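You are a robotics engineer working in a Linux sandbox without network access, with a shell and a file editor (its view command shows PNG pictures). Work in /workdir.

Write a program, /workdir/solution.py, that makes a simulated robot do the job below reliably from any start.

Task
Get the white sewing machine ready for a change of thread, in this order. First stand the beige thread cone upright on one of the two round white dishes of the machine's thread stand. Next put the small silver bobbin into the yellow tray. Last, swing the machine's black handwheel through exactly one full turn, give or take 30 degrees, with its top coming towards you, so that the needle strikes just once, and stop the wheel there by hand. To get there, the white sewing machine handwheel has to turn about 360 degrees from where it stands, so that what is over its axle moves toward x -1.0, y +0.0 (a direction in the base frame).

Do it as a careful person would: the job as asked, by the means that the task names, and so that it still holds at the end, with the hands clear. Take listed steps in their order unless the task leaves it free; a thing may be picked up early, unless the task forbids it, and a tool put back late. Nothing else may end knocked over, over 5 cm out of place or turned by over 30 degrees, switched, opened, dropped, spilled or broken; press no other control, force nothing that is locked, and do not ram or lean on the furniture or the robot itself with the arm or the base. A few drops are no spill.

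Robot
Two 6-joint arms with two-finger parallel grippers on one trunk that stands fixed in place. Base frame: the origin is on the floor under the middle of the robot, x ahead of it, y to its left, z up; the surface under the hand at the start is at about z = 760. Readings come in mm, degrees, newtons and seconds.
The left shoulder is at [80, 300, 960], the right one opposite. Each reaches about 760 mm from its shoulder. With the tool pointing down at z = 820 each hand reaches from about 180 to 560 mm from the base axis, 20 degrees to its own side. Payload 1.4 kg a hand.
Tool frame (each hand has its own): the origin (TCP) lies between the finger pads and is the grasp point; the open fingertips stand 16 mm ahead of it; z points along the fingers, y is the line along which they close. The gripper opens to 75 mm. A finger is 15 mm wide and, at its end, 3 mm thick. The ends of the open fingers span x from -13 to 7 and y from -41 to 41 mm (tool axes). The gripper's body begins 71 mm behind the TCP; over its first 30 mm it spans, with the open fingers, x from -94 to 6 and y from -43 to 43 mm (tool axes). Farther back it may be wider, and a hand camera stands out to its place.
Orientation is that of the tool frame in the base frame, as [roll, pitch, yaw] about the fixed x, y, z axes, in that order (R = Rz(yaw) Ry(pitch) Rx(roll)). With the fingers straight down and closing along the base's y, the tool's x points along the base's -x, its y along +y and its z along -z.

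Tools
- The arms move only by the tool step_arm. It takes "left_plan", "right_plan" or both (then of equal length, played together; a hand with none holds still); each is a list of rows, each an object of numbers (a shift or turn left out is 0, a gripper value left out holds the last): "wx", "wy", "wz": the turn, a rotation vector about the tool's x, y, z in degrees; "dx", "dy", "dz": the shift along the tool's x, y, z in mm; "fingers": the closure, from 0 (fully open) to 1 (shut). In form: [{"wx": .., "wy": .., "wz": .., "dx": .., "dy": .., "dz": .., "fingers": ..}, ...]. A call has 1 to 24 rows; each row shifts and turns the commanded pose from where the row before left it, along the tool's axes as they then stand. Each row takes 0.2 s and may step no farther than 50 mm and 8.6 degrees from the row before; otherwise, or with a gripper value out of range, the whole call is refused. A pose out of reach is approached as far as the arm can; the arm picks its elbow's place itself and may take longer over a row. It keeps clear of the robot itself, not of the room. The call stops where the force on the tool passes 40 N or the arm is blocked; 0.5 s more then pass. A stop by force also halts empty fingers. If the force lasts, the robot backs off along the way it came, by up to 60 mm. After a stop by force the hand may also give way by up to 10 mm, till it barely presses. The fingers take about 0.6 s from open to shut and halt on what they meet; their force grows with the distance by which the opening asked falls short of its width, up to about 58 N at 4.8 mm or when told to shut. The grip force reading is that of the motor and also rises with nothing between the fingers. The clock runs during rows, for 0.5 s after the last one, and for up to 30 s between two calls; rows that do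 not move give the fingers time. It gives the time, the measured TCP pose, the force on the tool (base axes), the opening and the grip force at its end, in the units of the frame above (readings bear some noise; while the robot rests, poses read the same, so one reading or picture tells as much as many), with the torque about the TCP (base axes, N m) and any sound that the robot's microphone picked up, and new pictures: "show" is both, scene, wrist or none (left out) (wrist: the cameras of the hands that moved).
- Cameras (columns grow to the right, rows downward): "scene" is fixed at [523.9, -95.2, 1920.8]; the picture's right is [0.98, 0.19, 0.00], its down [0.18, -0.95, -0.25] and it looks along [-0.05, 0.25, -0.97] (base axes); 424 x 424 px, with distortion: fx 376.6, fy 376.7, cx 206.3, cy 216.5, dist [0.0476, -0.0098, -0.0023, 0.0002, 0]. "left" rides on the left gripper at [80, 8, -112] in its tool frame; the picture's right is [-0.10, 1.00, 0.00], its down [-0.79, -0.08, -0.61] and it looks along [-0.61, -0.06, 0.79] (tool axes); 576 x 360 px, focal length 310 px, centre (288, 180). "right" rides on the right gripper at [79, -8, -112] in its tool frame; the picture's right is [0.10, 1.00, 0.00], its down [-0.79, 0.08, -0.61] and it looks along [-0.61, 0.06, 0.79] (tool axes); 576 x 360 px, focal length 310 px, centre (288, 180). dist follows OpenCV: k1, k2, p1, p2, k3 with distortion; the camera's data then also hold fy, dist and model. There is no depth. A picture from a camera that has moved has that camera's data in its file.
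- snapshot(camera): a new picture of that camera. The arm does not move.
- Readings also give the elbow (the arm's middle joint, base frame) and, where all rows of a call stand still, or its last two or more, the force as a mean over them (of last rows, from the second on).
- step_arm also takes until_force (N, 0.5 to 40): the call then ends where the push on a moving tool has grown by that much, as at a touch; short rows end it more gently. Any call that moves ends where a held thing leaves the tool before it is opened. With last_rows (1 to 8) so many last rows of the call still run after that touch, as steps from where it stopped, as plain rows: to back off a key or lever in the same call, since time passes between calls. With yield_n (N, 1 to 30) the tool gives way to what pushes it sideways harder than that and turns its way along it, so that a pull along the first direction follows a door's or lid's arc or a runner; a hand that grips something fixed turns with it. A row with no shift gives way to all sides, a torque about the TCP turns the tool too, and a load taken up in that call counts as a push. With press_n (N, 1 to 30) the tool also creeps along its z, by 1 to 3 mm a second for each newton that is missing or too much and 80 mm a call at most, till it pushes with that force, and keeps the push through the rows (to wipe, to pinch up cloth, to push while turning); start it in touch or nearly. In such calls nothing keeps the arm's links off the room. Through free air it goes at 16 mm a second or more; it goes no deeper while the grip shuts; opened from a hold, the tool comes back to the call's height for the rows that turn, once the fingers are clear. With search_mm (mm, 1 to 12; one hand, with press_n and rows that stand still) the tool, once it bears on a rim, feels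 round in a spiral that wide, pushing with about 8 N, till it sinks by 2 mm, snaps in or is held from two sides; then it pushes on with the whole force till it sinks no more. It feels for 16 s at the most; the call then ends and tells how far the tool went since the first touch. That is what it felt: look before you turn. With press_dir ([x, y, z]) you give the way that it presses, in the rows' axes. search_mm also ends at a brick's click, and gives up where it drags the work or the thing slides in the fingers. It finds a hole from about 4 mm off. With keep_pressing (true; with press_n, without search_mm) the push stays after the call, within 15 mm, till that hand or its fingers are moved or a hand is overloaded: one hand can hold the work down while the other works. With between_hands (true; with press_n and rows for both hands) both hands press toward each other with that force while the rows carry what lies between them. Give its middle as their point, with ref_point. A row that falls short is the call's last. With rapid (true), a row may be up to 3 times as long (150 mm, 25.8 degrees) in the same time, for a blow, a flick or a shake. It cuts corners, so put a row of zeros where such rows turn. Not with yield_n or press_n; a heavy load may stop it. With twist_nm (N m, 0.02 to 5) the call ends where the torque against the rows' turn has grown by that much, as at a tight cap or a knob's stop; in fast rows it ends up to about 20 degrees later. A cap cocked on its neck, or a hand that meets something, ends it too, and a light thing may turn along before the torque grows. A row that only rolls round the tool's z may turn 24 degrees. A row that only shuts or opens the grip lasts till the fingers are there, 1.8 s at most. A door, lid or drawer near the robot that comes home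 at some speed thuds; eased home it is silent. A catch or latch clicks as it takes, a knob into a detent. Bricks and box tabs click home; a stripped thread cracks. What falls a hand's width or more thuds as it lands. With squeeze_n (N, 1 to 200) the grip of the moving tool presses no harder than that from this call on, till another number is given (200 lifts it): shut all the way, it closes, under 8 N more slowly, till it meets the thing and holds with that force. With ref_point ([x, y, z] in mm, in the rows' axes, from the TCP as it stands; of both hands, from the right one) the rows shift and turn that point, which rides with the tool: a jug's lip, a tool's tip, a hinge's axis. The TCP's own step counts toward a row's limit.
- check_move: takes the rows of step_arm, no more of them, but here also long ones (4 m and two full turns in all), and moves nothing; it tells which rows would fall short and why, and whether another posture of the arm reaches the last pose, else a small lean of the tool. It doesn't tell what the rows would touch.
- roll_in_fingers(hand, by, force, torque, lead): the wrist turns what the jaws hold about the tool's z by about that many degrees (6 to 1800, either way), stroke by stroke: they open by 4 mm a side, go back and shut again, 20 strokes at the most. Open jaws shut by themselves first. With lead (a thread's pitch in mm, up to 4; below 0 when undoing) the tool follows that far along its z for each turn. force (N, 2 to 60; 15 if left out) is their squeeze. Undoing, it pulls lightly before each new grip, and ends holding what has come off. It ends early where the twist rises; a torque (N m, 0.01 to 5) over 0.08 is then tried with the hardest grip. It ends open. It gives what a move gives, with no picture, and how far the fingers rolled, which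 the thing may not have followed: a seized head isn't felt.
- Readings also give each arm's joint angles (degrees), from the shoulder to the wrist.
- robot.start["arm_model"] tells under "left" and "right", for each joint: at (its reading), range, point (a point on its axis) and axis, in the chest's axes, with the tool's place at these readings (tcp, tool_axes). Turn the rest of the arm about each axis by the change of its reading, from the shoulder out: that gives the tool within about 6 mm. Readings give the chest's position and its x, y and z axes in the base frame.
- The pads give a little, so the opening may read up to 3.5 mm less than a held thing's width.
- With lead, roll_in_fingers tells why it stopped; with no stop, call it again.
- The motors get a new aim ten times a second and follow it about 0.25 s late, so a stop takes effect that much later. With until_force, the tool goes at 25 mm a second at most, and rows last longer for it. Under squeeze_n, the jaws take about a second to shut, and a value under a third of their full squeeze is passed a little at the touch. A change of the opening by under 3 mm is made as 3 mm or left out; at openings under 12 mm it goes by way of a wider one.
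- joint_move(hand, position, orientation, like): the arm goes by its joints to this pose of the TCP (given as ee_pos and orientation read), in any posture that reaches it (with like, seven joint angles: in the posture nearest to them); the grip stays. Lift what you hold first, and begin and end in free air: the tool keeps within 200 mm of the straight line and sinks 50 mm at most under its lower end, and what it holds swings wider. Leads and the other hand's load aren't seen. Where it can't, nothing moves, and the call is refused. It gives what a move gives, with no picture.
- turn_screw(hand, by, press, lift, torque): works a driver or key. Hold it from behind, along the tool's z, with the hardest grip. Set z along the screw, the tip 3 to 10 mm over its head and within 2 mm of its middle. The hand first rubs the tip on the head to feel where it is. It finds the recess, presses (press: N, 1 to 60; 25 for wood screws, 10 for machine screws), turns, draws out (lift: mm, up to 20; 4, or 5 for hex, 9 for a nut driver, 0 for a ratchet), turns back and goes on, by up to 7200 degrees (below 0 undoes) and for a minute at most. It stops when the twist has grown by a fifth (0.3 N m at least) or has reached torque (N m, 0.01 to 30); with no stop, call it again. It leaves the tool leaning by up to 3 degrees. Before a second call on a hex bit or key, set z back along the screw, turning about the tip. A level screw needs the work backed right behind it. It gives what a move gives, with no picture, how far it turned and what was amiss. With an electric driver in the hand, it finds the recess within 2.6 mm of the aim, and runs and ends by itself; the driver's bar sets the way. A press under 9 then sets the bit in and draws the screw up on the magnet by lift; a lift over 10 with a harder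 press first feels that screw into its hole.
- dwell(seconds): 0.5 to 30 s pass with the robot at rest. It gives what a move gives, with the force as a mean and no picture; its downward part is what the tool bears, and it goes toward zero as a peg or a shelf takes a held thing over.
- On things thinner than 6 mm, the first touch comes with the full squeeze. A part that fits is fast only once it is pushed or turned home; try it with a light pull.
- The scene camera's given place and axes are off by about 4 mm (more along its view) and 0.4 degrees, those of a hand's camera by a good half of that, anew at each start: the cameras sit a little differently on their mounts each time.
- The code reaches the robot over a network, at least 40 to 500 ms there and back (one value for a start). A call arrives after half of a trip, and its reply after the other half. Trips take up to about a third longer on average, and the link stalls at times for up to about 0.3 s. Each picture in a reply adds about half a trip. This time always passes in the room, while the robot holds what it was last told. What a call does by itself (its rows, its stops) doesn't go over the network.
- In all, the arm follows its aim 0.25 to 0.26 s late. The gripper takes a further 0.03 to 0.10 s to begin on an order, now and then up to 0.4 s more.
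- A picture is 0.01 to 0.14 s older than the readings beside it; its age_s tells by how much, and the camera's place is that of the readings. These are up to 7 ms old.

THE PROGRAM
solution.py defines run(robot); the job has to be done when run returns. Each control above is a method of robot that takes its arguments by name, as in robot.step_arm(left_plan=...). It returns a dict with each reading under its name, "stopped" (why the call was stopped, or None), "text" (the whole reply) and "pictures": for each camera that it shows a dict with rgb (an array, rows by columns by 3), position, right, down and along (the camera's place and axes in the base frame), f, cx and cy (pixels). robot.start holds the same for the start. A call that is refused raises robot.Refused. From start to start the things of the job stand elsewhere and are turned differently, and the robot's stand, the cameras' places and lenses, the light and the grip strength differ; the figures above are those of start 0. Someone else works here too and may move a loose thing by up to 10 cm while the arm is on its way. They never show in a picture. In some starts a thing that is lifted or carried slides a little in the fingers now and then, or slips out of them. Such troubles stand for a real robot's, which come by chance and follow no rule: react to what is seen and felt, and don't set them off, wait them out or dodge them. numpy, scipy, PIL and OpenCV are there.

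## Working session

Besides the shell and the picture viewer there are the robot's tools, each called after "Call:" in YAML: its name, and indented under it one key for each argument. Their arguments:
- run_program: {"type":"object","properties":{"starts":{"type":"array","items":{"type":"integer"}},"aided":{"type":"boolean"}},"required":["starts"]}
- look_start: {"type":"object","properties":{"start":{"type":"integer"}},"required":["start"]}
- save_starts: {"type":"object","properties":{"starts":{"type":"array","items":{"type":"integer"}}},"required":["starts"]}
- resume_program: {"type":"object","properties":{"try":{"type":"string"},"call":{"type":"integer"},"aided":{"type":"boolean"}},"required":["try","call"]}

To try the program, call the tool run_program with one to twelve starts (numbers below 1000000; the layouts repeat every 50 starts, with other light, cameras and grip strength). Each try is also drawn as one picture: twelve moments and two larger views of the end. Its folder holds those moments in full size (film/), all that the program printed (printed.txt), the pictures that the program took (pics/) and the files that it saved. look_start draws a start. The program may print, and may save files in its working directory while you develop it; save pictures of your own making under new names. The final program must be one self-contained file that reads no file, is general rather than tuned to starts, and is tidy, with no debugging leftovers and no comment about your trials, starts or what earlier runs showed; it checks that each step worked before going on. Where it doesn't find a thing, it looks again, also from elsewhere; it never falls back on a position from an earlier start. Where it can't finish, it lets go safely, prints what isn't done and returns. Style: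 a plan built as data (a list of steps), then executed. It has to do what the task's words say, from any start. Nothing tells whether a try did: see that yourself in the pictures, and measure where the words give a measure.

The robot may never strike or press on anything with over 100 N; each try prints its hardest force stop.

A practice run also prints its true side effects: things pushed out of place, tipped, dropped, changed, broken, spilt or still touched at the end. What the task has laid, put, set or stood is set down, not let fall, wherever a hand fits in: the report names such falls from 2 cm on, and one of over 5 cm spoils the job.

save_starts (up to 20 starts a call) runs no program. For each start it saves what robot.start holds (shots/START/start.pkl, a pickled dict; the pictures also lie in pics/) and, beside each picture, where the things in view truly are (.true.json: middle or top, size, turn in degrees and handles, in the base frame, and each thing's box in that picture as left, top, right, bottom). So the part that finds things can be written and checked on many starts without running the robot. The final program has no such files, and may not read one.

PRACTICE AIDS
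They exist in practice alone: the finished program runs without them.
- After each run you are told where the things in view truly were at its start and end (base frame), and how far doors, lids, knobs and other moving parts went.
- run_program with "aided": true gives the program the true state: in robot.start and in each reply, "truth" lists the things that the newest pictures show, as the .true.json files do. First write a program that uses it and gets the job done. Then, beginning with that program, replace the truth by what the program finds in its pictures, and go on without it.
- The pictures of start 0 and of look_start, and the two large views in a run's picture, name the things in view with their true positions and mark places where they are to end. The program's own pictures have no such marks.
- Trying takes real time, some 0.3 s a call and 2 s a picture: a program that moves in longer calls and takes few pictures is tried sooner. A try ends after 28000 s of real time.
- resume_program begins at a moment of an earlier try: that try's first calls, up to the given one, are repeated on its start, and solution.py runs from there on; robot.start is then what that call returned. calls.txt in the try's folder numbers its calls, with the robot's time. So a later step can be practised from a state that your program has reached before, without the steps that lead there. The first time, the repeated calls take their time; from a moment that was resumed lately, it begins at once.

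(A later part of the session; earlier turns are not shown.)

```bash
cd /workdir && cat src/c_vision.py src/d_find.py
```

```text
# ---------------------------------------------------------------- pictures

class View:
    """A picture with its camera. Pixel coordinates are array indices, column first."""

    def __init__(self, picture):
        self.rgb = np.asarray(picture["rgb"], np.float32)
        self.height, self.width = self.rgb.shape[:2]
        self.pose = shift(picture["position"])
        axes = np.column_stack([picture["right"], picture["down"], picture["along"]])
        self.pose[:3, :3] = Rotation.from_matrix(axes).as_matrix()
        self.focal = np.array([picture["f"], picture.get("fy", picture["f"])])
        self.centre = np.array([picture["cx"], picture["cy"]]) - 0.5
        self.lens = np.array(picture.get("dist", np.zeros(5)), float)
        self.covered = np.zeros((self.height, self.width), bool)

    @cached_property
    def colours(self):
        """The picture without its colour cast, with the room's whites near 1."""
        pixels = blur(self.rgb, 0.6).reshape(-1, 3) + 8.0
        light = pixels.min(axis=1)
        whites = pixels[(light > np.percentile(light, 75)) & (light < np.percentile(light, 97) + 1)]
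        return (pixels / np.median(whites, axis=0)).reshape(self.rgb.shape).astype(np.float32)

    @cached_property
    def channels(self):
        red, green, blue = np.moveaxis(self.colours, -1, 0)
        warm, sunny = np.log(red / green), np.log(green / blue)
        return {"colour": self.colours,
                "hue": np.dstack([warm, sunny]),
                "light": self.colours.mean(axis=-1),
                "greenness": green - (red + blue) / 2,
                "yellowness": (red + green) / 2 - blue,
                "green": ramp(-warm, 0.1, 0.4) * ramp(sunny, 0.05, 0.25) * ramp(green, 0.15, 0.3),
                "deep green": ramp(-warm, 0.1, 0.3) * ramp(sunny, 0.0, 0.15) * ramp(green, 0.07, 0.12),
                "yellow": ramp(sunny, 0.45, 0.7) * ramp(warm, 0.0, 0.1) * ramp(red, 0.25, 0.4),
                "beige": (ramp(warm, 0.03, 0.09) * ramp(-warm, -0.36, -0.26) * ramp(sunny, 0.07, 0.15)
                          * ramp(-sunny, -0.6, -0.42) * ramp(green, 0.18, 0.3))}

    @property
    def eye(self):
        return self.pose[:3, 3]

    def project(self, points, pose=None):
        pose = self.pose if pose is None else pose
        local = (points - pose[:3, 3]) @ pose[:3, :3]
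        x, y = np.moveaxis(local[..., :2] / np.maximum(local[..., 2:], 1.0), -1, 0)
        k1, k2, p1, p2, k3 = self.lens
        r = np.minimum(x * x + y * y, 1.0)
        gain = 1 + r * (k1 + r * (k2 + r * k3))
        x, y = np.clip(x, -9, 9), np.clip(y, -9, 9)
        bent = x * gain + 2 * p1 * x * y + p2 * (r + 2 * x * x), y * gain + p1 * (r + 2 * y * y) + 2 * p2 * x * y
        return np.stack(bent, axis=-1) * self.focal + self.centre

    def rays(self, pixels):
        flat = ((np.asarray(pixels, float) - self.centre) / self.focal).reshape(-1, 1, 2)
        straight = cv2.undistortPoints(flat, np.eye(3), self.lens).reshape(-1, 2)
        rays = np.column_stack([straight, np.ones(len(straight))]) @ self.pose[:3, :3].T
        return rays / length(rays)[:, None]

    def on_level(self, pixels, level):
        """Where the rays through the pixels meet a horizontal plane."""
        rays = self.rays(pixels)
        return self.eye + rays * ((level - self.eye[2]) / np.minimum(rays[:, 2:], -1e-3))

    def scale(self, points):
        """Pixels per millimetre."""
        return self.focal[0] / np.maximum((points - self.eye) @ self.pose[:3, 2], 1.0)

    def shows(self, pixels):
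        return sample((~self.covered).astype(np.float32), pixels) > 0.99

    def values(self, channel, points, unseen):
        """A channel's values at points of the room, with a stand-in for those that do not show."""
        pixels = self.project(points)
        return np.where(self.shows(pixels), sample(self.channels[channel], pixels), unseen)

    def shape_mask(self, shapes, grow=0):
        """The pixels covered by convex shapes, each given by its corner points."""
        mask = np.zeros((self.height, self.width), np.uint8)
        for points in shapes:
            if self.scale(points).min() < self.focal[0]:
                cv2.fillConvexPoly(mask, cv2.convexHull(np.round(self.project(points) * 8).astype(np.int32)), 1, shift=3)
        return cv2.dilate(mask, np.ones((2 * grow + 1,) * 2, np.uint8)) > 0

    def ball_mask(self, centres, radii):
        mask = np.zeros((self.height, self.width), np.uint8)
        for pixel, size in zip(self.project(centres), radii * self.scale(centres)):
            if size < self.width:
                cv2.circle(mask, tuple(int(v) for v in np.round(pixel)), int(np.ceil(size)), 1, -1)
        return mask > 0


def sample(image, pixels):
    """Values between pixels; zero outside of the picture."""
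    where = np.moveaxis(pixels, -1, 0)[::-1]
    if image.ndim == 2:
        return ndimage.map_coordinates(image, where, order=1)
    return np.stack([ndimage.map_coordinates(image[..., c], where, order=1) for c in range(image.shape[2])], axis=-1)


def blur(image, sigma):
    return cv2.GaussianBlur(np.asarray(image, np.float32), (0, 0), sigma)


def ramp(values, low, high):
    return np.clip((values - low) / (high - low), 0.0, 1.0).astype(np.float32)


def peaks(scores, count, apart):
    """Flat indices of the highest local maxima."""
    found = np.flatnonzero(scores == ndimage.maximum_filter(scores, apart))
    return found[np.argsort(-scores.ravel()[found])[:count]]


def normals_of(start, end):
    along = end - start
    return along[..., ::-1] * (1, -1) / np.maximum(length(along)[..., None], 1e-9)


def nearest_edges(image, pixels, normals, reach, sign=0):
    """Offset along each normal to the clearest edge within reach, and its steepness.

    With a sign, only edges count where the single channel rises (+1) or falls (-1) along the normal.
    """
    steps = np.arange(-reach - 1.0, reach + 1.01, 0.5)
    profiles = sample(image, pixels[:, None] + steps[:, None] * normals[:, None])
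    slopes = profiles[:, 2:] - profiles[:, :-2]
    slopes = length(slopes) if image.ndim == 3 else np.maximum(sign * slopes, 0) if sign else np.abs(slopes)
    steps = steps[1:-1]
    best = 1 + np.argmax((slopes * np.exp(-0.5 * (steps / reach) ** 2))[:, 1:-1], axis=1)
    before, at, after = (slopes[np.arange(len(best)), best + k] for k in (-1, 0, 1))
    return steps[best] + np.clip(0.25 * (after - before) / np.maximum(2 * at - before - after, 1e-6), -0.5, 0.5), at


def fit_outline(outline, find_edges, spread, reaches):
    """Parameters, near zero within their spread, that lay an outline on the picture's edges.

    outline(parameters) gives pixels and normals; find_edges(pixels, normals, reach) gives offsets and weights.
    Also tells which share of the outline then lies on an edge.
    """
    spread = np.asarray(spread, float)
    scaled = np.zeros(len(spread))
    for reach in reaches:
        pixels, normals = outline(scaled * spread, renew=True)
        offsets, weights = find_edges(pixels, normals, reach)
        slopes = np.column_stack([np.sum((outline((scaled + 0.01 * step) * spread)[0] - pixels) * normals, axis=1)
                                  for step in np.eye(len(spread))]) / 0.01
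        change = np.zeros(len(spread))
        for tolerance in np.geomspace(reach, max(0.7, reach / 6), 6):
            trust = weights / (1 + ((offsets - slopes @ change) / tolerance) ** 2) ** 2
            change = np.linalg.solve(slopes.T @ (trust[:, None] * slopes) + np.eye(len(spread)),
                                     slopes.T @ (trust * offsets) - scaled)
        scaled += change
    on_edge = (weights > 0.3) & (np.abs(offsets - slopes @ change) < 1.2)
    return scaled * spread, on_edge.sum() / max((weights > 0).sum(), 1)


# ---------------------------------------------------------------- finding the machine

def machine_lines():
    """Short strokes along the edges of the table, the bed and the dishes: their starts and their ends."""
    strokes = []
    for (x0, x1, y0, y1), level in ((TABLE, TABLE_TOP), (BED, BED_TOP)):
        path = np.array([(x0, y1, level), (x0, y0, level), (x1, y0, level), (x1, y1, level)])
        for start, end in zip(path[:-1], path[1:]):
            points = np.linspace(start, end, int(length(end - start) / 20))[1:-1]
            strokes.append((points, points + (end - start) / length(end - start)))
    for dish in DISHES:
        points = ring(dish, DISH_RADIUS - 0.5, 36)
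        strokes.append((points, points + np.cross(UP, points - dish) / DISH_RADIUS))
    return np.vstack([s[0] for s in strokes]), np.vstack([s[1] for s in strokes])


def machine_shapes(machine):
    shapes = [corners(box) for box in np.vstack([MACHINE_BOXES[1:], WHEEL_BOXES])]
    shapes += [post_rims(post) for post in np.vstack([STAND_POSTS, DISH_POSTS])]
    return [apply(machine, points) for points in shapes]


def edge_support(view, tones, starts, ends, width, faint=0.06):
    """How clearly, from 0 to 1, the picture has an edge along each stroke and not across it."""
    pixels = view.project(starts)
    normals = normals_of(pixels, view.project(ends))
    across, along = (length(sample(tones, pixels + width * step) - sample(tones, pixels - width * step))
                     for step in (normals, normals[..., ::-1] * (1, -1)))
    support = np.maximum(across - along, 0)
    return np.where(view.shows(pixels), support / (support + along + faint), 0.15)


def guess_machine(view):
    """Likely frames of the machine, best first: a round thing at the dishes' height, with the other edges to match."""
    tones = np.log(blur(view.rgb, 1.0) + 15.0)
    xs, ys = np.arange(0.0, 1000.0, 5.0), np.arange(-1000.0, 1000.0, 5.0)
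    spots = np.column_stack(combinations(xs, ys, DISHES[0, 2:]))
    flat = sample(tones, view.project(spots)).reshape(len(xs), len(ys), 3)
    slope_x, slope_y = np.gradient(flat, axis=(0, 1))
    roundness = np.zeros(flat.shape[:2])
    for x, y, _ in ring((0, 0, 0), 1.0, 32):
        across, along = length(slope_x * x + slope_y * y), length(slope_x * y - slope_y * x)
        support = np.maximum(across - along, 0) / (across + 0.03)
        roundness += ndimage.shift(support, (-x * DISH_RADIUS / 5, -y * DISH_RADIUS / 5), order=1)
    starts, ends = machine_lines()
    dish, yaws = combinations((0, 1), np.arange(-180.0, 180.0, 1.0))
    guesses = []
    for middle in spots[peaks(roundness, 30, 9)]:
        frames = shift(middle) @ turn(2, yaws) @ shift(-DISHES[dish])
        scores = edge_support(view, tones, apply(frames, starts), apply(frames, ends), 1.5).mean(axis=1)
        scores *= inverse(frames)[:, 0, 3] < TABLE[0]  # the robot stands on the operator's side
        guesses.append((scores.max(), frames[np.argmax(scores)]))
    return [frame for _, frame in sorted(guesses, key=lambda guess: -guess[0])]


def fit_machine(view, guess):
    """The machine's frame near a guess and the scene camera's corrected pose; None if the edges do not fit."""
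    starts, ends = machine_lines()
    hidden = sample(view.shape_mask(machine_shapes(guess), 2).astype(np.float32), view.project(apply(guess, starts)))
    kept = (starts[:, 2] > BED_TOP) | (hidden == 0)
    tones = np.log(blur(view.rgb, 0.6) + 15.0)

    def moved(p):
        return guess @ shift([p[0], p[1], 0]) @ turn(2, p[2]), view.pose @ shift(p[3:6]) @ twist(p[6:9])

    def outline(p, renew=False):
        frame, camera = moved(p)
        pixels = view.project(apply(frame, starts[kept]), camera)
        return pixels, normals_of(pixels, view.project(apply(frame, ends[kept]), camera))

    def find_edges(pixels, normals, reach):
        offsets, steepness = nearest_edges(tones, pixels, normals, reach)
        return offsets, (view.shows(pixels + 3 * normals) & view.shows(pixels - 3 * normals)) * ramp(steepness, 0, 0.08)

    best, share = fit_outline(outline, find_edges, (40, 40, 4, 3, 3, 6, 0.3, 0.3, 0.3), (6, 5, 4, 3, 2, 2))
    return moved(best) if share > 0.65 else None


def find_machine(view):
    return next(filter(None, (fit_machine(view, guess) for guess in guess_machine(view)[:8])), None)


# ---------------------------------------------------------------- finding the loose things and the wheel
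# A part is a convex shape, the channel in which its outline shows, and whether that rises or falls outward.

CONE_PARTS = ((rims(CONE_FOOT), "greenness", -1), (rims(CONE_THREAD), "colour", 0), (rims(CONE_TIP), "greenness", -1))
CONE_PATCHES = tuple((part[0], channel, -1) for part, channel in zip(CONE_PARTS, ("deep green", "thread", "deep green")))
TRAY_PARTS = ((np.vstack([ring((x * (TRAY_SIZE[0] / 2 - inset - 8), y * (TRAY_SIZE[1] / 2 - inset - 8), z), 8, 8)
                          for x in (-1, 1) for y in (-1, 1) for inset, z in ((3, 0), (0, TRAY_SIZE[2]))]),
               "yellowness", -1),)
WHEEL_PARTS = ((np.vstack([ring((0, y, 0), r, 32, axis=1) for y, r in WHEEL_PROFILE]), "light", 1),)


def table_spots(machine, pitch):
    """A grid of places on the near part of the table and on the machine's bed."""
    spots = np.column_stack(combinations(np.arange(TABLE[0] + 4, TABLE[1], pitch), np.arange(TABLE[2] + 4, 450, pitch),
                                         [TABLE_TOP]))
    spots[(spots[:, 0] > BED[0]) & (spots[:, 0] < BED[1]) & (spots[:, 1] > BED[2]), 2] = BED_TOP
    return apply(machine, spots)


def patch(middle, reach, pitch):
    """A level grid of places round a point."""
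    steps = np.arange(-reach, reach + 0.01, pitch)
    return middle + np.column_stack(combinations(steps, steps, [0.0]))


def silhouette(view, parts, pose):
    """Strokes round each part as the view sees it, in the thing's own frame, without those behind other parts."""
    hulls = [view.project(apply(pose, points)).astype(np.float32) for points, _, _ in parts]
    starts, ends, owners = [], [], []
    for owner, ((points, _, _), pixels) in enumerate(zip(parts, hulls)):
        order = cv2.convexHull(pixels, returnPoints=False).ravel()
        loop = np.append(order, order[0])
        run = np.concatenate([[0], np.cumsum(length(np.diff(pixels[loop], axis=0)))])
        marks = np.linspace(0, run[-1], int(np.clip(run[-1] / 3, 16, 90)), endpoint=False)
        here, ahead = (np.column_stack([np.interp(marks + lead, run, points[loop, k]) for k in range(3)])
                       for lead in (0.0, 0.2))
        others = [apply(pose, p) for k, (p, _, _) in enumerate(parts) if k != owner]
        free = sample(view.shape_mask(others).astype(np.float32), view.project(apply(pose, here))) < 0.99
        starts.append(here[free])
        ends.append(ahead[free])
        owners.append(np.full(free.sum(), owner))
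    return np.vstack(starts), np.vstack(ends), np.concatenate(owners)


def fit_thing(view, parts, pose, spread, reaches, pivot_height=0.0):
    """Lay a thing's outline on the picture. The spread is that of its shifts and turns along the base's axes."""
    pivot, strokes = apply(pose, [pivot_height * UP])[0], {}

    def moved(p):
        return shift(pivot + p[:3]) @ twist(p[3:]) @ shift(-pivot) @ pose

    def outline(p, renew=False):
        if renew:
            strokes["starts"], strokes["ends"], strokes["owners"] = silhouette(view, parts, moved(p))
        pixels = view.project(apply(moved(p), strokes["starts"]))
        return pixels, normals_of(pixels, view.project(apply(moved(p), strokes["ends"])))

    def find_edges(pixels, normals, reach):
        offsets, steepness = np.zeros((2, len(pixels)))
        for owner, (_, channel, sign) in enumerate(parts):
            mine = strokes["owners"] == owner
            offsets[mine], steepness[mine] = nearest_edges(view.channels[channel], pixels[mine], normals[mine], reach, sign)
        clear = view.shows(pixels + (reach + 1) * normals) & view.shows(pixels - (reach + 1) * normals)
        return offsets, clear * np.maximum(ramp(steepness, 0.005, 0.035), 1e-3)

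    best, share = fit_outline(outline, find_edges, spread, reaches)
    return moved(best), share


def lying(azimuth):
    """Pose of a cone on its side whose tip points along the azimuth, from the point under its middle."""
    slope = np.degrees(np.arctan2(CONE_FOOT[1][1] - CONE_THREAD[1][1], CONE_THREAD[1][0] - CONE_FOOT[1][0]))
    return turn(2, azimuth) @ shift([-70.0, 0.0, CONE_FOOT[1][1]]) @ turn(1, 90.0 + slope)


def cone_likeness(view, poses):
    """How well, from 0 to 1, the colours of the picture fit the cone at each pose."""
    feet, axes = poses[:, :3, 3], poses[:, :3, 2]
    sideways = np.cross(axes, feet + 70 * axes - view.eye)
    sideways /= np.maximum(length(sideways)[:, None], 1e-6)

    def mean(channel, spots, unseen):
        heights, offsets = np.array(spots, float).T
        points = feet[:, None] + heights[:, None] * axes[:, None] + offsets[:, None] * sideways[:, None]
        return view.values(channel, points, unseen).mean(axis=1)

    thread = mean("beige", [(h, s * (21 - h / 18)) for h in (30, 50, 70, 90, 115) for s in (-1, 1)], 0.4)
    beside = mean("beige", [(h, s * (37 - h / 16)) for h in (40, 70, 100, 125) for s in (-1, 1)], 0.3)
    tip = mean("green", [(142, -5), (142, 5), (146, 0)], 0.4)
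    foot = mean("green", [(5, -32), (5, 32)], 0.4)
    return (np.sqrt(thread * (tip + foot) / 2) + thread - 0.5 * beside) / 2


def find_cone(view, spots):
    """The cone's pose on one of the spots, upright or lying; None if it does not show."""
    beige = cv2.dilate(blur(view.channels["beige"] * ~view.covered, 1.0), np.ones((13, 13)))
    upright = shift(spots[sample(beige, view.project(spots + 70 * UP)) > 0.4])
    fallen = shift(spots[sample(beige, view.project(spots + 28 * UP)) > 0.4])[::2]
    poses = np.concatenate([upright, (fallen[:, None] @ lying(np.arange(0.0, 360.0, 12.0))).reshape(-1, 4, 4)])
    if not len(poses):
        return None
    scores = cone_likeness(view, poses) + 0.03 * poses[:, 2, 2]
    pose = poses[np.argmax(scores)]
    if scores.max() < 0.5:
        return None
    return fit_thing(view, CONE_PARTS, pose, (6, 6, 0.5, 0.1, 0.1, 0.1 if pose[2, 2] > 0.9 else 6), (3, 2, 2))[0]


def sight_cone(view, guess, leaning):
    """The cone's pose from close by, within about `leaning` degrees of the guess; None if it does not show."""
    steps = np.arange(-30.0, 31.0, 5.0)
    shifts = np.column_stack(combinations(steps, steps, steps[3:-3]))
    near = shift(shifts) @ guess
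    starts, found = [guess, near[np.argmax(cone_likeness(view, near) - 0.001 * length(shifts))]], []
    labels = cv2.connectedComponents((view.channels["deep green"] > 0.5).astype(np.uint8))[1]
    for label in np.flatnonzero(np.bincount(labels.ravel())[1:] > 150) + 1:
        rays = view.rays(np.argwhere(labels == label)[:, ::-1])
        middle = rays.mean(axis=0)
        sideways = np.cross(middle, guess[:3, 2])
        distance = 2 * CONE_TIP[0][1] / np.ptp(rays @ sideways / length(sideways))
        if 90 < distance < 420:
            starts.append(shift(view.eye + distance * middle - apply(guess, [(0, 0, 139)])[0]) @ guess)
    for pose in starts:
        inside = view.project(apply(pose, np.column_stack(combinations((-12, 0, 12), (-12, 0, 12), (70, 85, 100)))))
        inside = inside[view.shows(inside)]
        if len(inside) < 6 or sample(view.channels["beige"], inside).mean() < 0.4:
            continue
        hue = np.median(sample(view.channels["hue"], inside), axis=0)
        view.channels["thread"] = ramp(-length(blur(view.channels["hue"], 0.8) - hue), -0.14, -0.04)
        pose = fit_thing(view, CONE_PATCHES, pose, (12, 12, 12, *[leaning] * 3), (12, 8, 5), 120.0)[0]
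        pose, share = fit_thing(view, CONE_PARTS, pose, (4, 4, 4, *[leaning / 2] * 3), (3, 2, 2), 120.0)
        ends = apply(pose, rims(((145.0, 8.0), (6.0, 33.0)), 8))
        if share > 0.55 and view.values("deep green", ends, 0.0).max() > 0.3:
            found.append((share, pose))
    return max(found, key=lambda item: item[0])[1] if found else None


def find_tray(view, spots):
    """The tray's pose on one of the spots, its x along its long side; None if it does not show."""
    reach = int(60 * np.median(view.scale(spots))) * 2 + 1
    yellow = cv2.dilate(blur(view.channels["yellow"] * ~view.covered, 2.0), np.ones((reach, reach)))
    spots = spots[sample(yellow, view.project(spots)) > 0.6]
    if not len(spots):
        return None
    poses = (shift(spots)[:, None] @ turn(2, np.arange(0.0, 180.0, 7.5))).reshape(-1, 4, 4)
    inside = np.column_stack(combinations(np.linspace(-66, 66, 6), np.linspace(-36, 36, 4), [12.0]))
    outside = np.array([(x, y, 12.0) for x in (-60, -20, 20, 60) for y in (-56, 56)]
                       + [(x, y, 12.0) for x in (-86, 86) for y in (-30, 0, 30)])
    scores = (view.values("yellow", apply(poses, inside), 0.45).mean(axis=1)
              - 0.5 * view.values("yellow", apply(poses, outside), 0.0).mean(axis=1))
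    if scores.max() < 0.6:
        return None
    reaches = np.array([12, 8, 5]) * max(view.scale(spots).mean(), 0.35)
    return fit_thing(view, TRAY_PARTS, poses[np.argmax(scores)], (8, 8, 3, 0.1, 0.1, 8), (*reaches, 2))[0]


def yellow_round(view, place):
    """Whether the tray's yellow shows all round a place, as far as that can be seen."""
    return np.mean(view.values("yellow", apply(shift(place), ring((0, 0, 0), 26.0, 16)), 0.6)) > 0.62


def bobbin_likeness(view, spots):
    """How clearly, from 0 to 1, a colourless disc of the bobbin's size shows on each spot.

    From close by, its bore and the near side of its lower rim count too.
    """
    scale = np.median(view.scale(spots))
    width = np.clip(1.2 * scale, 1.0, 2.5)
    tones = np.log(blur(view.colours, 0.6 * width))

    def support(rim):
        starts = spots[:, None] + rim
        return edge_support(view, tones, starts, starts + np.cross(UP, rim) / BOBBIN_RADIUS, width, faint=0.03)

    rim = ring((0, 0, BOBBIN_HEIGHT), BOBBIN_RADIUS, 20)
    top = support(rim)
    likeness = (top + np.minimum(top, np.roll(top, 10, axis=1))).mean(axis=1) / 2
    if scale > 1.0:
        lower = rim * (1, 1, 0)
        lower = lower[np.argsort(lower @ (view.eye - spots.mean(axis=0)))[-7:]]
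        bore = ring((0, 0, BOBBIN_HEIGHT), BOBBIN_BORE, 8)
        likeness = 0.5 * likeness + 0.25 * support(lower).mean(axis=1) + 0.25 * support(bore).mean(axis=1)
    middle = sample(tones, view.project(spots[:, None] + rim[::2] * (0.5, 0.5, 1))).mean(axis=1)
    return likeness * ramp(-np.ptp(middle, axis=1), -0.5, -0.25)


def find_bobbins(view, spots, count, doubt=0.0):
    """The likeliest places of the bobbin among the spots, as (likeness, place), best first.

    The spots may truly lie up to `doubt` nearer to the camera or farther from it.
    """
    def deepened(places, steps):
        rays = (places - view.eye) / length(places - view.eye)[:, None]
        return np.vstack([places + depth * rays for depth in (np.linspace(-doubt, doubt, steps) if doubt else [0.0])])

    view.covered |= cv2.dilate(view.channels["deep green"], np.ones((3, 3))) > 0.6
    spots, found = spots[view.shows(view.project(spots + BOBBIN_HEIGHT * UP))], []
    if not len(spots):
        return found
    scores = bobbin_likeness(view, deepened(spots, 3)).reshape(-1, len(spots)).max(axis=0)
    while len(found) < count and scores.max() > 0.1:
        close = deepened(patch(spots[np.argmax(scores)], 3, 0.5), 17)
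        fine = bobbin_likeness(view, close)
        found.append((fine.max(), special.softmax(fine / 0.02) @ close))
        scores[length(spots - spots[np.argmax(scores)]) < 25] = 0
    return sorted(found, key=lambda item: -item[0])


def sight_wheel(view, guess, reach):
    """The frame of the wheel's face, no farther than `reach` from the guess; None if it does not show."""
    steps = np.arange(-reach, reach + 0.1, 3.0)
    poses = guess @ shift(np.column_stack(combinations(steps, steps[::2], steps)))

    def lightness(radius):
        return ramp(view.values("light", apply(poses, ring((0, 3, 0), radius, 24, axis=1)), 0.37), 0.25, 0.55).mean(axis=1)

    pose = poses[np.argmax(lightness(WHEEL_RADIUS + 6) - lightness(WHEEL_RADIUS - 5) - lightness(WHEEL_RADIUS - 20))]
    pose, share = fit_thing(view, WHEEL_PARTS, pose, (reach / 3, reach / 4, reach / 3, 1, 0.1, 1), (10, 7, 5, 3, 2))
    return shift(pose[:3, 3] - guess[:3, 3]) @ guess if share > 0.6 else None


def spoke(angles, radii):
    """Points on the wheel's face; the angle runs from its top toward the operator."""
    angles = np.radians(angles)
    return np.stack([-radii * np.sin(angles), 0 * radii * angles, radii * np.cos(angles)], axis=-1)


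def find_mark(view, wheel):
    """The angle of the white mark on the wheel's face, or None."""
    angles = np.arange(0.0, 360.0)
    pixels = view.project(apply(wheel, spoke(angles[:, None], np.arange(29.0, 47.0, 2.0)) - (0, 1, 0)))
    shown, light = view.shows(pixels), sample(view.channels["light"], pixels)
    flanks = [(np.roll(shown, k, axis=0), np.roll(light, k, axis=0)) for k in (-13, 13)]
    shown = shown & flanks[0][0] & flanks[1][0]
    contrast = (shown * ramp(light - np.maximum(flanks[0][1], flanks[1][1]), 0.15, 0.45)).sum(axis=1)
    contrast = ndimage.gaussian_filter1d(contrast / np.maximum(shown.sum(axis=1), 4), 3.0, mode="wrap")
    return angles[np.argmax(contrast)] if contrast.max() > 0.45 else None


def fingertip_offset(view, tool, opening):
    """The shift of a hand camera that puts the fingertips where its picture shows them against a light ground."""
    tips = apply(tool, [(4.5, side * (opening / 2 + 2.3), FINGERTIP) for side in (-1, 1)])
    misses = []
    for column, row in view.project(tips):
        left, top = int(column) - 18, int(row) - 18
        window = view.channels["light"][top:top + 37, left:left + 37]
        ground, finger = np.median(window[:4]), window[-4:].min()
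        if window[:4].min() < 0.75 * ground or finger > 0.5 * ground:
            return None
        rows, columns = np.nonzero(window < (ground + finger) / 2)
        misses.append((left + columns[rows <= rows.min() + 2].mean() - column, top + rows.min() - row))
    return -np.append(np.mean(misses, axis=0), 0) / view.scale(tips).mean() if np.ptp(misses, axis=0).max() < 9 else None
```

```bash
cd /workdir && cat src/e_room.py src/f_motion.py src/g_job.py
```

```text
# ---------------------------------------------------------------- keeping clear of the room

ROOMY = 45.0  # the gap that a travelling arm likes to keep


def box_gaps(points, box):
    x, y, z = (np.abs(points[..., k] - (box[2 * k] + box[2 * k + 1]) / 2) - (box[2 * k + 1] - box[2 * k]) / 2
               for k in range(3))
    outside = np.sqrt(np.maximum(x, 0) ** 2 + np.maximum(y, 0) ** 2 + np.maximum(z, 0) ** 2)
    return outside + np.minimum(np.maximum(np.maximum(x, y), z), 0)


def post_gaps(points, post):
    x, y, radius, bottom, top = post
    out = np.hypot(points[..., 0] - x, points[..., 1] - y) - radius
    up = np.abs(points[..., 2] - (bottom + top) / 2) - (top - bottom) / 2
    return np.hypot(np.maximum(out, 0), np.maximum(up, 0)) + np.minimum(np.maximum(out, up), 0)


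def ball_gaps(points, balls):
    """Gaps to a cluster of balls; far from it, those to one ball round them all."""
    middle = balls[:, :3].mean(axis=0)
    gaps = length(points - middle) - np.max(length(balls[:, :3] - middle) + balls[:, 3])
    near = gaps < 2 * ROOMY
    gaps[near] = (spatial.distance.cdist(points[near], balls[:, :3]) - balls[:, 3]).min(axis=1)
    return gaps


class Room:
    """Named obstacles, each a gap function, a frame and the shapes that stand in that frame."""

    def __init__(self, machine):
        self.obstacles = {"table": (box_gaps, machine, [(-3000, 3000, -3000, 3000, 0, TABLE_TOP)]),
                          "bench": (box_gaps, machine, [CLUTTER]),
                          "machine": (box_gaps, machine, MACHINE_BOXES),
                          "wheel": (box_gaps, machine, WHEEL_BOXES),
                          "stand": (post_gaps, machine, STAND_POSTS),
                          "dishes": (post_gaps, machine, DISH_POSTS),
                          "trunk": (box_gaps, np.eye(4), TRUNK_BOXES)}

    def put_balls(self, name, *clusters):
        self.obstacles[name] = (ball_gaps, np.eye(4), [balls for balls in clusters if len(balls)])

    def put_boxes(self, name, frame, boxes):
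        self.obstacles[name] = (box_gaps, frame, boxes)

    def remove(self, name):
        self.obstacles.pop(name, None)

    def gaps(self, hand, joints, opening, load=None, touching=(), ignoring=()):
        """Each of the arm's balls' gap to the nearest obstacle, but for those ignored or touched by fingers and load."""
        centres, radii = arm_balls(hand, joints, opening, load)
        nearest = np.full(centres.shape[:-1], 999.0)
        for name, (gaps_to, frame, shapes) in self.obstacles.items():
            if name != hand and name not in ignoring:
                counted = slice(SHOULDER_BALLS, BALLS_BEFORE_FINGERS if name in touching else None)
                points = apply(inverse(frame), centres[..., counted, :])
                for shape in shapes:
                    nearest[..., counted] = np.minimum(nearest[..., counted], gaps_to(points, shape))
        return nearest - radii

    def ease(self, hand, poses, opening, load=None, touching=(), ignoring=()):
        """How comfortably the arm takes each row of poses: 1 with room to spare, 0 or less where it cannot."""
        joints = solve_joints(hand, poses)
        ease = np.minimum(joint_room(joints).min(axis=-1) / 18.0, 1.0)
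        reachable = ease > 0
        if reachable.any():
            gaps = self.gaps(hand, joints[reachable], opening, load, touching, ignoring).min(axis=(-2, -1))
            ease[reachable] = np.minimum(ease[reachable], gaps / 35.0)
        return ease

    def route(self, hand, start, goal, opening, load=None):
        """A smooth path of joint angles that keeps clear, found by refining random bends of the straight one."""
        shares = np.linspace(0, 1, 36)[:, None]
        straight = start + shares * (goal - start)
        bumps = np.hstack([special.comb(4, k) * shares ** k * (1 - shares) ** (4 - k) for k in (1, 2, 3)])
        ends = np.array([start, goal])
        end_gaps, end_centres = self.gaps(hand, ends, opening, load), arm_balls(hand, ends, opening, load)[0]

        def judge(bends):
            paths = straight + bumps @ bends
            centres, gaps = arm_balls(hand, paths, opening, load)[0], self.gaps(hand, paths, opening, load)
            wanted = np.minimum(ROOMY, np.minimum(*(end_gaps[k] + 0.3 * length(centres - end_centres[k]) for k in (0, 1))))
            lack = np.maximum(wanted - gaps, 0).max(axis=-1)
            strain = np.maximum(np.minimum(4.0, joint_room(ends).min()) - joint_room(paths), 0)
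            travel = length(np.diff(centres, axis=1)).max(axis=-1).sum(axis=-1)
            costs = travel + 2.0 * (lack ** 2).mean(axis=1) ** 0.5 * 20 + 300.0 * strain.mean(axis=1)
            if load is not None:
                uprights = tool_pose(hand, paths)[..., 2, :3]
                costs += 600.0 * length(uprights - uprights[:, :1]).max(axis=1)
            clear = (gaps > np.minimum(0.4 * wanted, wanted - 4.0)).all(axis=(1, 2)) & (strain.max(axis=1) < 2)
            return costs + 1000.0 * ~clear, clear, lack.max(axis=1)

        dice, best = np.random.default_rng(0), np.zeros((1, 3, 6))
        _, clear, lack = judge(best)
        for spread in (45.0, 90.0):
            if clear[0] and (lack[0] < 6 or spread > 45):
                break
            middle, spread = np.zeros((3, 6)), np.full((3, 6), spread) * (0.7, 0.7, 1, 1, 0.6, 0.3)
            for _ in range(10):
                bends = np.concatenate([best[:1], middle + spread * dice.standard_normal((90, 3, 6))])
                costs, clear, lack = judge(bends)
                order = np.argsort(costs)[:12]
                best, clear, lack = bends[order], clear[order], lack[order]
                middle, spread = best.mean(axis=0), 0.7 * best.std(axis=0) + 0.25 * spread
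        if not clear[0]:
            raise Trouble(f"the {hand} arm has no clear way")
        return straight + bumps @ best[0]


# ---------------------------------------------------------------- moving the arms

PARKED = np.array([0.0, -15.0, 105.0, 78.0, 90.0, 0.0])


class Arm:
    """One arm. Its joints are springy: it is told its `target` angles, plus a `trim`, plus what its `push` takes."""

    def __init__(self, rig, hand):
        self.rig, self.hand = rig, hand
        self.load = None    # balls round what the hand carries
        self.refuge = None  # the pose in free air from which it went to work
        self.restart()

    def restart(self):
        self.command, self.target, self.trim, self.push = self.pose, self.joints, np.zeros(6), np.zeros(3)

    def reading(self, name):
        return self.rig.readings[f"{self.hand}_{name}"]

    @property
    def joints(self):
        return np.array(self.reading("joint angles"))[[0, 1, 3, 4, 5, 6]]

    @property
    def pose(self):
        roll, pitch, yaw = self.reading("orientation")
        return shift(self.reading("ee_pos")) @ turn(2, yaw) @ turn(1, pitch) @ turn(0, roll)

    @property
    def opening(self):
        return self.reading("opening")

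    @property
    def aimed(self):
        return tool_pose(self.hand, self.target)

    def step(self, rows, **options):
        reply = self.rig.call("step_arm", **{f"{self.hand}_plan": rows}, **options)
        if reply["stopped"] or "out of reach" in reply["text"]:
            self.restart()
            why = reply["stopped"] or f"the {self.hand} arm fell short"
            raise Blocked(why) if "blocked" in why else Trouble(why)

    def play(self, commands, pace):
        """Go through commanded joint angles in rows of about `pace` mm, starting and ending softly."""
        commands = np.clip(commands, JOINT_LIMITS[0] + (1, 1, 16, 1, 1, 1), JOINT_LIMITS[1] - 1)
        commands = np.vstack([solve_joints(self.hand, self.command), commands])
        commands = commands[np.isfinite(commands).all(axis=1)]
        poses = np.concatenate([self.command[None], tool_pose(self.hand, commands)])
        hops = inverse(poses[:-1]) @ poses[1:]
        run = np.cumsum(np.maximum(length(hops[:, :3, 3]), 6.0 * length(rotvec_of(hops))) + 1e-6)
        shares = np.linspace(0, 1, int(1.3 * run[-1] / pace) + 2)[1:]
        marks = run[-1] * (shares + np.sin(np.pi * shares / 2) ** 2) / 2
        poses = tool_pose(self.hand, np.column_stack([np.interp(marks, run, column) for column in commands.T]))
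        for first in range(0, len(poses), 24):
            batch = poses[first:first + 24]
            hops = inverse(np.concatenate([self.command[None], batch[:-1]])) @ batch
            self.step([dict(zip(("dx", "dy", "dz", "wx", "wy", "wz"), map(float, row)))
                       for row in np.hstack([hops[:, :3, 3], rotvec_of(hops)])])
            self.command = batch[-1]

    def follow(self, path, pace, push=None):
        """Go along a path of joint angles while the push changes evenly, or as given for each point."""
        if not (joint_room(path) > -8).all():
            raise Trouble(f"the {self.hand} arm cannot reach")
        pushes = push if np.ndim(push) == 2 else np.linspace(self.push, self.push if push is None else push, len(path))
        self.target, self.push = path[-1], pushes[-1]
        self.play(path + self.trim + spring(self.hand, path, pushes), pace)

    def travel(self, pose):
        """Go to a pose by a way that keeps clear of everything."""
        goal = solve_joints(self.hand, pose)
        if joint_room(goal) < -4:
            raise Trouble(f"the {self.hand} arm cannot reach")
        path = self.rig.room_now().route(self.hand, self.target, goal, self.opening, self.load)
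        self.trim, self.refuge = np.zeros(6), None
        self.follow(path, 34.0)
        self.refuge = pose

    def slide(self, pose, pace=12.0, push=None):
        """Go to a pose in a straight line."""
        self.follow(solve_joints(self.hand, blend(self.aimed, pose, np.linspace(0, 1, 12))), pace, push)

    def settle(self, tolerance=2.0):
        """Make up for friction and sag till the tool is where it is meant to be."""
        for _ in range(4):
            miss = inverse(self.aimed) @ self.pose
            if length(miss[:3, 3]) < tolerance and length(rotvec_of(miss)) < 2.0:
                return
            self.trim = np.clip(self.trim + 0.8 * (self.target - self.joints), -5.0, 5.0)
            self.follow(self.target[None], 8.0)

    def lower_to_touch(self, depth):
        """Lower the tool bit by bit till it is held up; tells whether it was, within the depth."""
        heights = [self.pose[2, 3]]
        for _ in range(int(depth / 6) + 3):
            self.slide(shift(-6 * UP) @ self.aimed)
            heights.append(self.pose[2, 3])
            if len(heights) > 3 and heights[-3] - heights[-1] < 3 and heights[-1] > self.aimed[2, 3] + 9:
                return True
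        return False

    def rest(self, push=(0.0, 0.0, 0.0)):
        """Aim at where the tool is, so that it bears nothing and does not spring away on letting go."""
        self.trim, self.push = np.zeros(6), np.array(push, float)
        self.follow(self.joints[None], 10.0)

    def fingers(self, opening, squeeze=200.0):
        self.step([{"fingers": float(np.clip(1.0 - opening / WIDEST, 0, 1))}], squeeze_n=squeeze)

    def rise(self, height):
        """Lift the tool straight toward a height, as far as there is reach and room."""
        if self.aimed[2, 3] < height:
            poses = blend(self.aimed, backed(self.aimed, 0.0, height - self.aimed[2, 3]), np.linspace(0, 1, 12))
            ease = self.rig.room_now().ease(self.hand, poses[:, None], self.opening, ignoring=("cone",))
            self.slide(poses[np.cumprod(ease >= min(ease[0], 0.3)).sum() - 1], 25.0)

    def park(self):
        """Fold the arm up where it hides least of the table from the scene camera."""
        view = self.rig.overview
        options = PARKED - np.outer((10, 35, 60, 85), np.eye(6)[0])
        pixels = view.project(table_spots(self.rig.machine, 30.0))
        hidden = [sample(view.ball_mask(*arm_balls(self.hand, joints, WIDEST)).astype(np.float32), pixels).sum()
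                  for joints in options]
        best = options[np.argmin(hidden + 2.0 * np.arange(len(options)))]
        if np.abs(best - self.target).max() > 1:
            self.travel(tool_pose(self.hand, best))


class Rig:
    """The robot: its arms, its cameras, its newest readings and the room round it."""

    def __init__(self, robot):
        self.robot, self.readings = robot, robot.start
        self.arms = {hand: Arm(self, hand) for hand in HANDS}
        self.camera_fixes = {camera: np.eye(4) for camera in ("scene", *HANDS)}
        self.machine = self.room = self.overview = None

    def call(self, control, **arguments):
        try:
            reply = getattr(self.robot, control)(**arguments)
        except self.robot.Refused as refusal:
            raise Trouble(f"the robot refused: {refusal}") from refusal
        self.readings = {**self.readings, **reply}
        return reply

    def room_now(self):
        for hand, arm in self.arms.items():
            self.room.put_balls(hand, *np.array_split(np.column_stack(arm_balls(hand, arm.joints, arm.opening)), 8))
        return self.room

    def look(self, camera):
        """A new picture in which whatever the robot itself hides is marked as covered."""
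        view = View(self.call("snapshot", camera=camera)["pictures"][camera])
        view.pose = view.pose @ self.camera_fixes[camera]
        for hand, arm in self.arms.items():
            if hand == camera:
                view.covered |= view.shape_mask([apply(arm.pose, shape) for shape in gripper_shapes(arm.opening)], 8)
            elif camera == "scene":
                view.covered |= view.ball_mask(*arm_balls(hand, arm.joints, arm.opening))
        return view


# ---------------------------------------------------------------- the job's state and the survey

THINGS = ("cone", "tray", "bobbin")
AZIMUTHS = np.arange(-180.0, 180.0, 10.0)
SEARCH_SPOTS = np.array([(x, y, TABLE_TOP) for x, y in ((-170, -170), (50, -170), (-190, 70), (-190, 270), (190, -20))])


class Job:
    """What is known about the things, and which arm is at work."""

    def __init__(self, robot):
        self.rig = Rig(robot)
        self.arm = None
        self.places = dict.fromkeys(THINGS)  # where each loose thing was last seen
        self.false_leads = []                # places at which the hand did not get the bobbin
        self.held = self.hold = None         # the thing in the hand, and its pose in the tool's frame
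        self.origin = None                   # the tool's pose when it took that thing
        self.drift = np.zeros(3)             # from where the scene camera sees a thing to where the hand finds it
        self.lean = np.eye(4)                # how an upright thing seems to lean to the hand at work
        self.cone_carried = self.bobbin_laid = False
        self.mark = None                     # the angle at which the wheel's mark was last seen
        self.turned = self.unseen = 0.0      # how far the mark had come by then, and the fingertips since

    def note(self, tag, **kw):  # DEV
        self.rig.robot.note(tag, hand=self.arm and self.arm.hand, fixes=dict(self.rig.camera_fixes), M=self.rig.machine, **kw)  # DEV

    def use(self, hand):
        """Put an arm to work and the other one out of the way."""
        for other in set(HANDS) - {hand}:
            self.rig.arms[other].park()
        self.arm = self.rig.arms[hand]
        return self.arm

    def record(self, thing, pose):
        """Note a thing's place, or with None that it is unknown, and keep the arms clear of it."""
        room = self.rig.room
        self.places[thing] = pose
        room.remove(thing)
        if thing == "cone" and pose is not None:
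            room.put_balls(thing, placed(pose, CONE_BALLS))
        elif thing == "cone" and self.held != thing:
            room.put_boxes(thing, self.rig.machine, CONE_ANYWHERE)
        elif pose is not None:
            room.put_boxes(thing, pose, TRAY_WALLS if thing == "tray" else BOBBIN_BOXES)

    def take_up(self, thing, hold):
        self.held, self.hold = thing, hold
        self.arm.load = placed(hold, CONE_BALLS) if thing == "cone" else None
        self.record(thing, None)

    def give_up(self, pose):
        """Note that the held thing has left the hand, and where it is if that is known."""
        thing, self.held, self.hold, self.arm.load = self.held, None, None, None
        self.record(thing, pose)

    def lose_track(self, thing):
        self.record(thing, None)
        return Trouble(f"the {thing} is not where it seemed to be")


def locate_machine(job):
    """Find the machine past the arms, then park them and place it afresh in the open view."""
    rig = job.rig
    for parked in (False, True):
        rig.camera_fixes["scene"], fix = np.eye(4), rig.camera_fixes["scene"]
        view = rig.look("scene")
        found = fit_machine(view, rig.machine) if parked else find_machine(view)
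        if found is not None:
            rig.machine, rig.room, fix = found[0], Room(found[0]), inverse(view.pose) @ found[1]
        elif not parked:
            for arm in rig.arms.values():
                arm.slide(backed(arm.aimed, 0.0, 50.0), 25.0)
            raise Trouble("it does not show")
        view.pose, rig.camera_fixes["scene"], rig.overview = view.pose @ fix, fix, view
        for thing in THINGS:
            job.record(thing, None)
        take_stock(job, view, THINGS)
        park_arms(job)


def best_bobbin(job, view):
    """The likeliest place of the bobbin; each false lead makes its own place less likely and the test stricter."""
    leads = [(likeness - 0.25 * sum(length(place - false) < 25 for false in job.false_leads), place)
             for likeness, place in find_bobbins(view, table_spots(job.rig.machine, 2.5), 5)]
    likeness, place = max(leads, key=lambda lead: lead[0], default=(0.0, None))
    job.note("bobbin leads", scores=[lead[0] for lead in leads], best=place)  # DEV
    return shift(place) if likeness > 0.34 + 0.04 * min(len(job.false_leads), 4) else None


def take_stock(job, view, things):
    """Note where a picture shows the named things."""
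    machine, seen = job.rig.machine, {}
    if "cone" in things and job.cone_carried:
        seen["cone"] = find_cone(view, np.vstack([patch(dish, 42, 6) for dish in apply(machine, DISHES)]))
    if "cone" in things and seen.get("cone") is None:
        seen["cone"] = find_cone(view, table_spots(machine, 6.0))
    cone = job.places["cone"] if seen.get("cone") is None else seen["cone"]
    view.covered |= view.shape_mask(machine_shapes(machine))
    view.covered |= view.shape_mask([apply(cone, part[0]) for part in CONE_PARTS if cone is not None], 1)
    if "tray" in things:
        seen["tray"] = find_tray(view, table_spots(machine, 7.0))
    if "bobbin" in things:
        seen["bobbin"] = best_bobbin(job, view)
    for thing, pose in seen.items():
        if pose is not None:
            job.record(thing, pose)
    job.note("stock", **seen)  # DEV


def glance(job):
    """Take stock with the scene camera, the arms where they are."""
    job.rig.overview = job.rig.look("scene")
    take_stock(job, job.rig.overview, ("tray",) if job.held else THINGS)


def park_arms(job):
    for arm in job.rig.arms.values():
        if job.places["cone"] is None and job.held != "cone":
            arm.rise(975.0)
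        arm.park()


def survey(job):
    park_arms(job)
    glance(job)


def locate(job, thing):
    """A thing's pose. If the scene camera has not shown it, the hands' cameras search the table."""
    rig = job.rig
    azimuths, dips = combinations(AZIMUTHS, (60.0, 75.0, 90.0))
    for spot in apply(rig.machine, SEARCH_SPOTS):
        if job.places[thing] is not None:
            break
        poses = shift(spot) @ aim(azimuths, dips) @ shift([50.0, 0.0, -250.0])
        inward = np.cos(np.radians(azimuths - heading(rig.machine[:3, 3] - spot)))
        options = []
        for hand in [job.arm.hand] if job.held else HANDS:
            scores = np.minimum(rig.room_now().ease(hand, poses[:, None], WIDEST), 0.7) + 0.003 * (dips - 90) + 0.05 * inward
            options.append((scores.max(), hand, np.argmax(scores)))
        score, hand, best = max(options)
        job.note("search", thing=thing, score=score, which=hand, az=azimuths[best], dip=dips[best])  # DEV
        if score > 0:
            arm = job.use(hand)
            arm.travel(poses[best])
            if not job.held:
                arm.fingers(WIDEST)
            take_stock(job, rig.look(hand), (thing,))
    if job.places[thing] is None:
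        raise Trouble(f"the {thing} shows nowhere")
    return job.places[thing]


def check_hold(job):
    if job.arm.opening < 6:
        raise Trouble(f"the {job.held} has slipped out of the fingers")


def set_down(job, pose, opening):
    """From just above a tool pose, lower the held thing till it is borne, and let go of it there."""
    arm = job.arm
    arm.slide(backed(pose, 0.0, 14.0))
    if not arm.lower_to_touch(45.0):
        raise Trouble(f"nothing bears the {job.held}")
    check_hold(job)
    arm.rest(-0.5 * UP)
    job.note("down", miss=arm.pose[:3, 3] - pose[:3, 3], opening=arm.opening)  # DEV
    place = arm.pose @ job.hold
    arm.fingers(0.0, 4.0)
    arm.fingers(opening)
    job.give_up(place)
```

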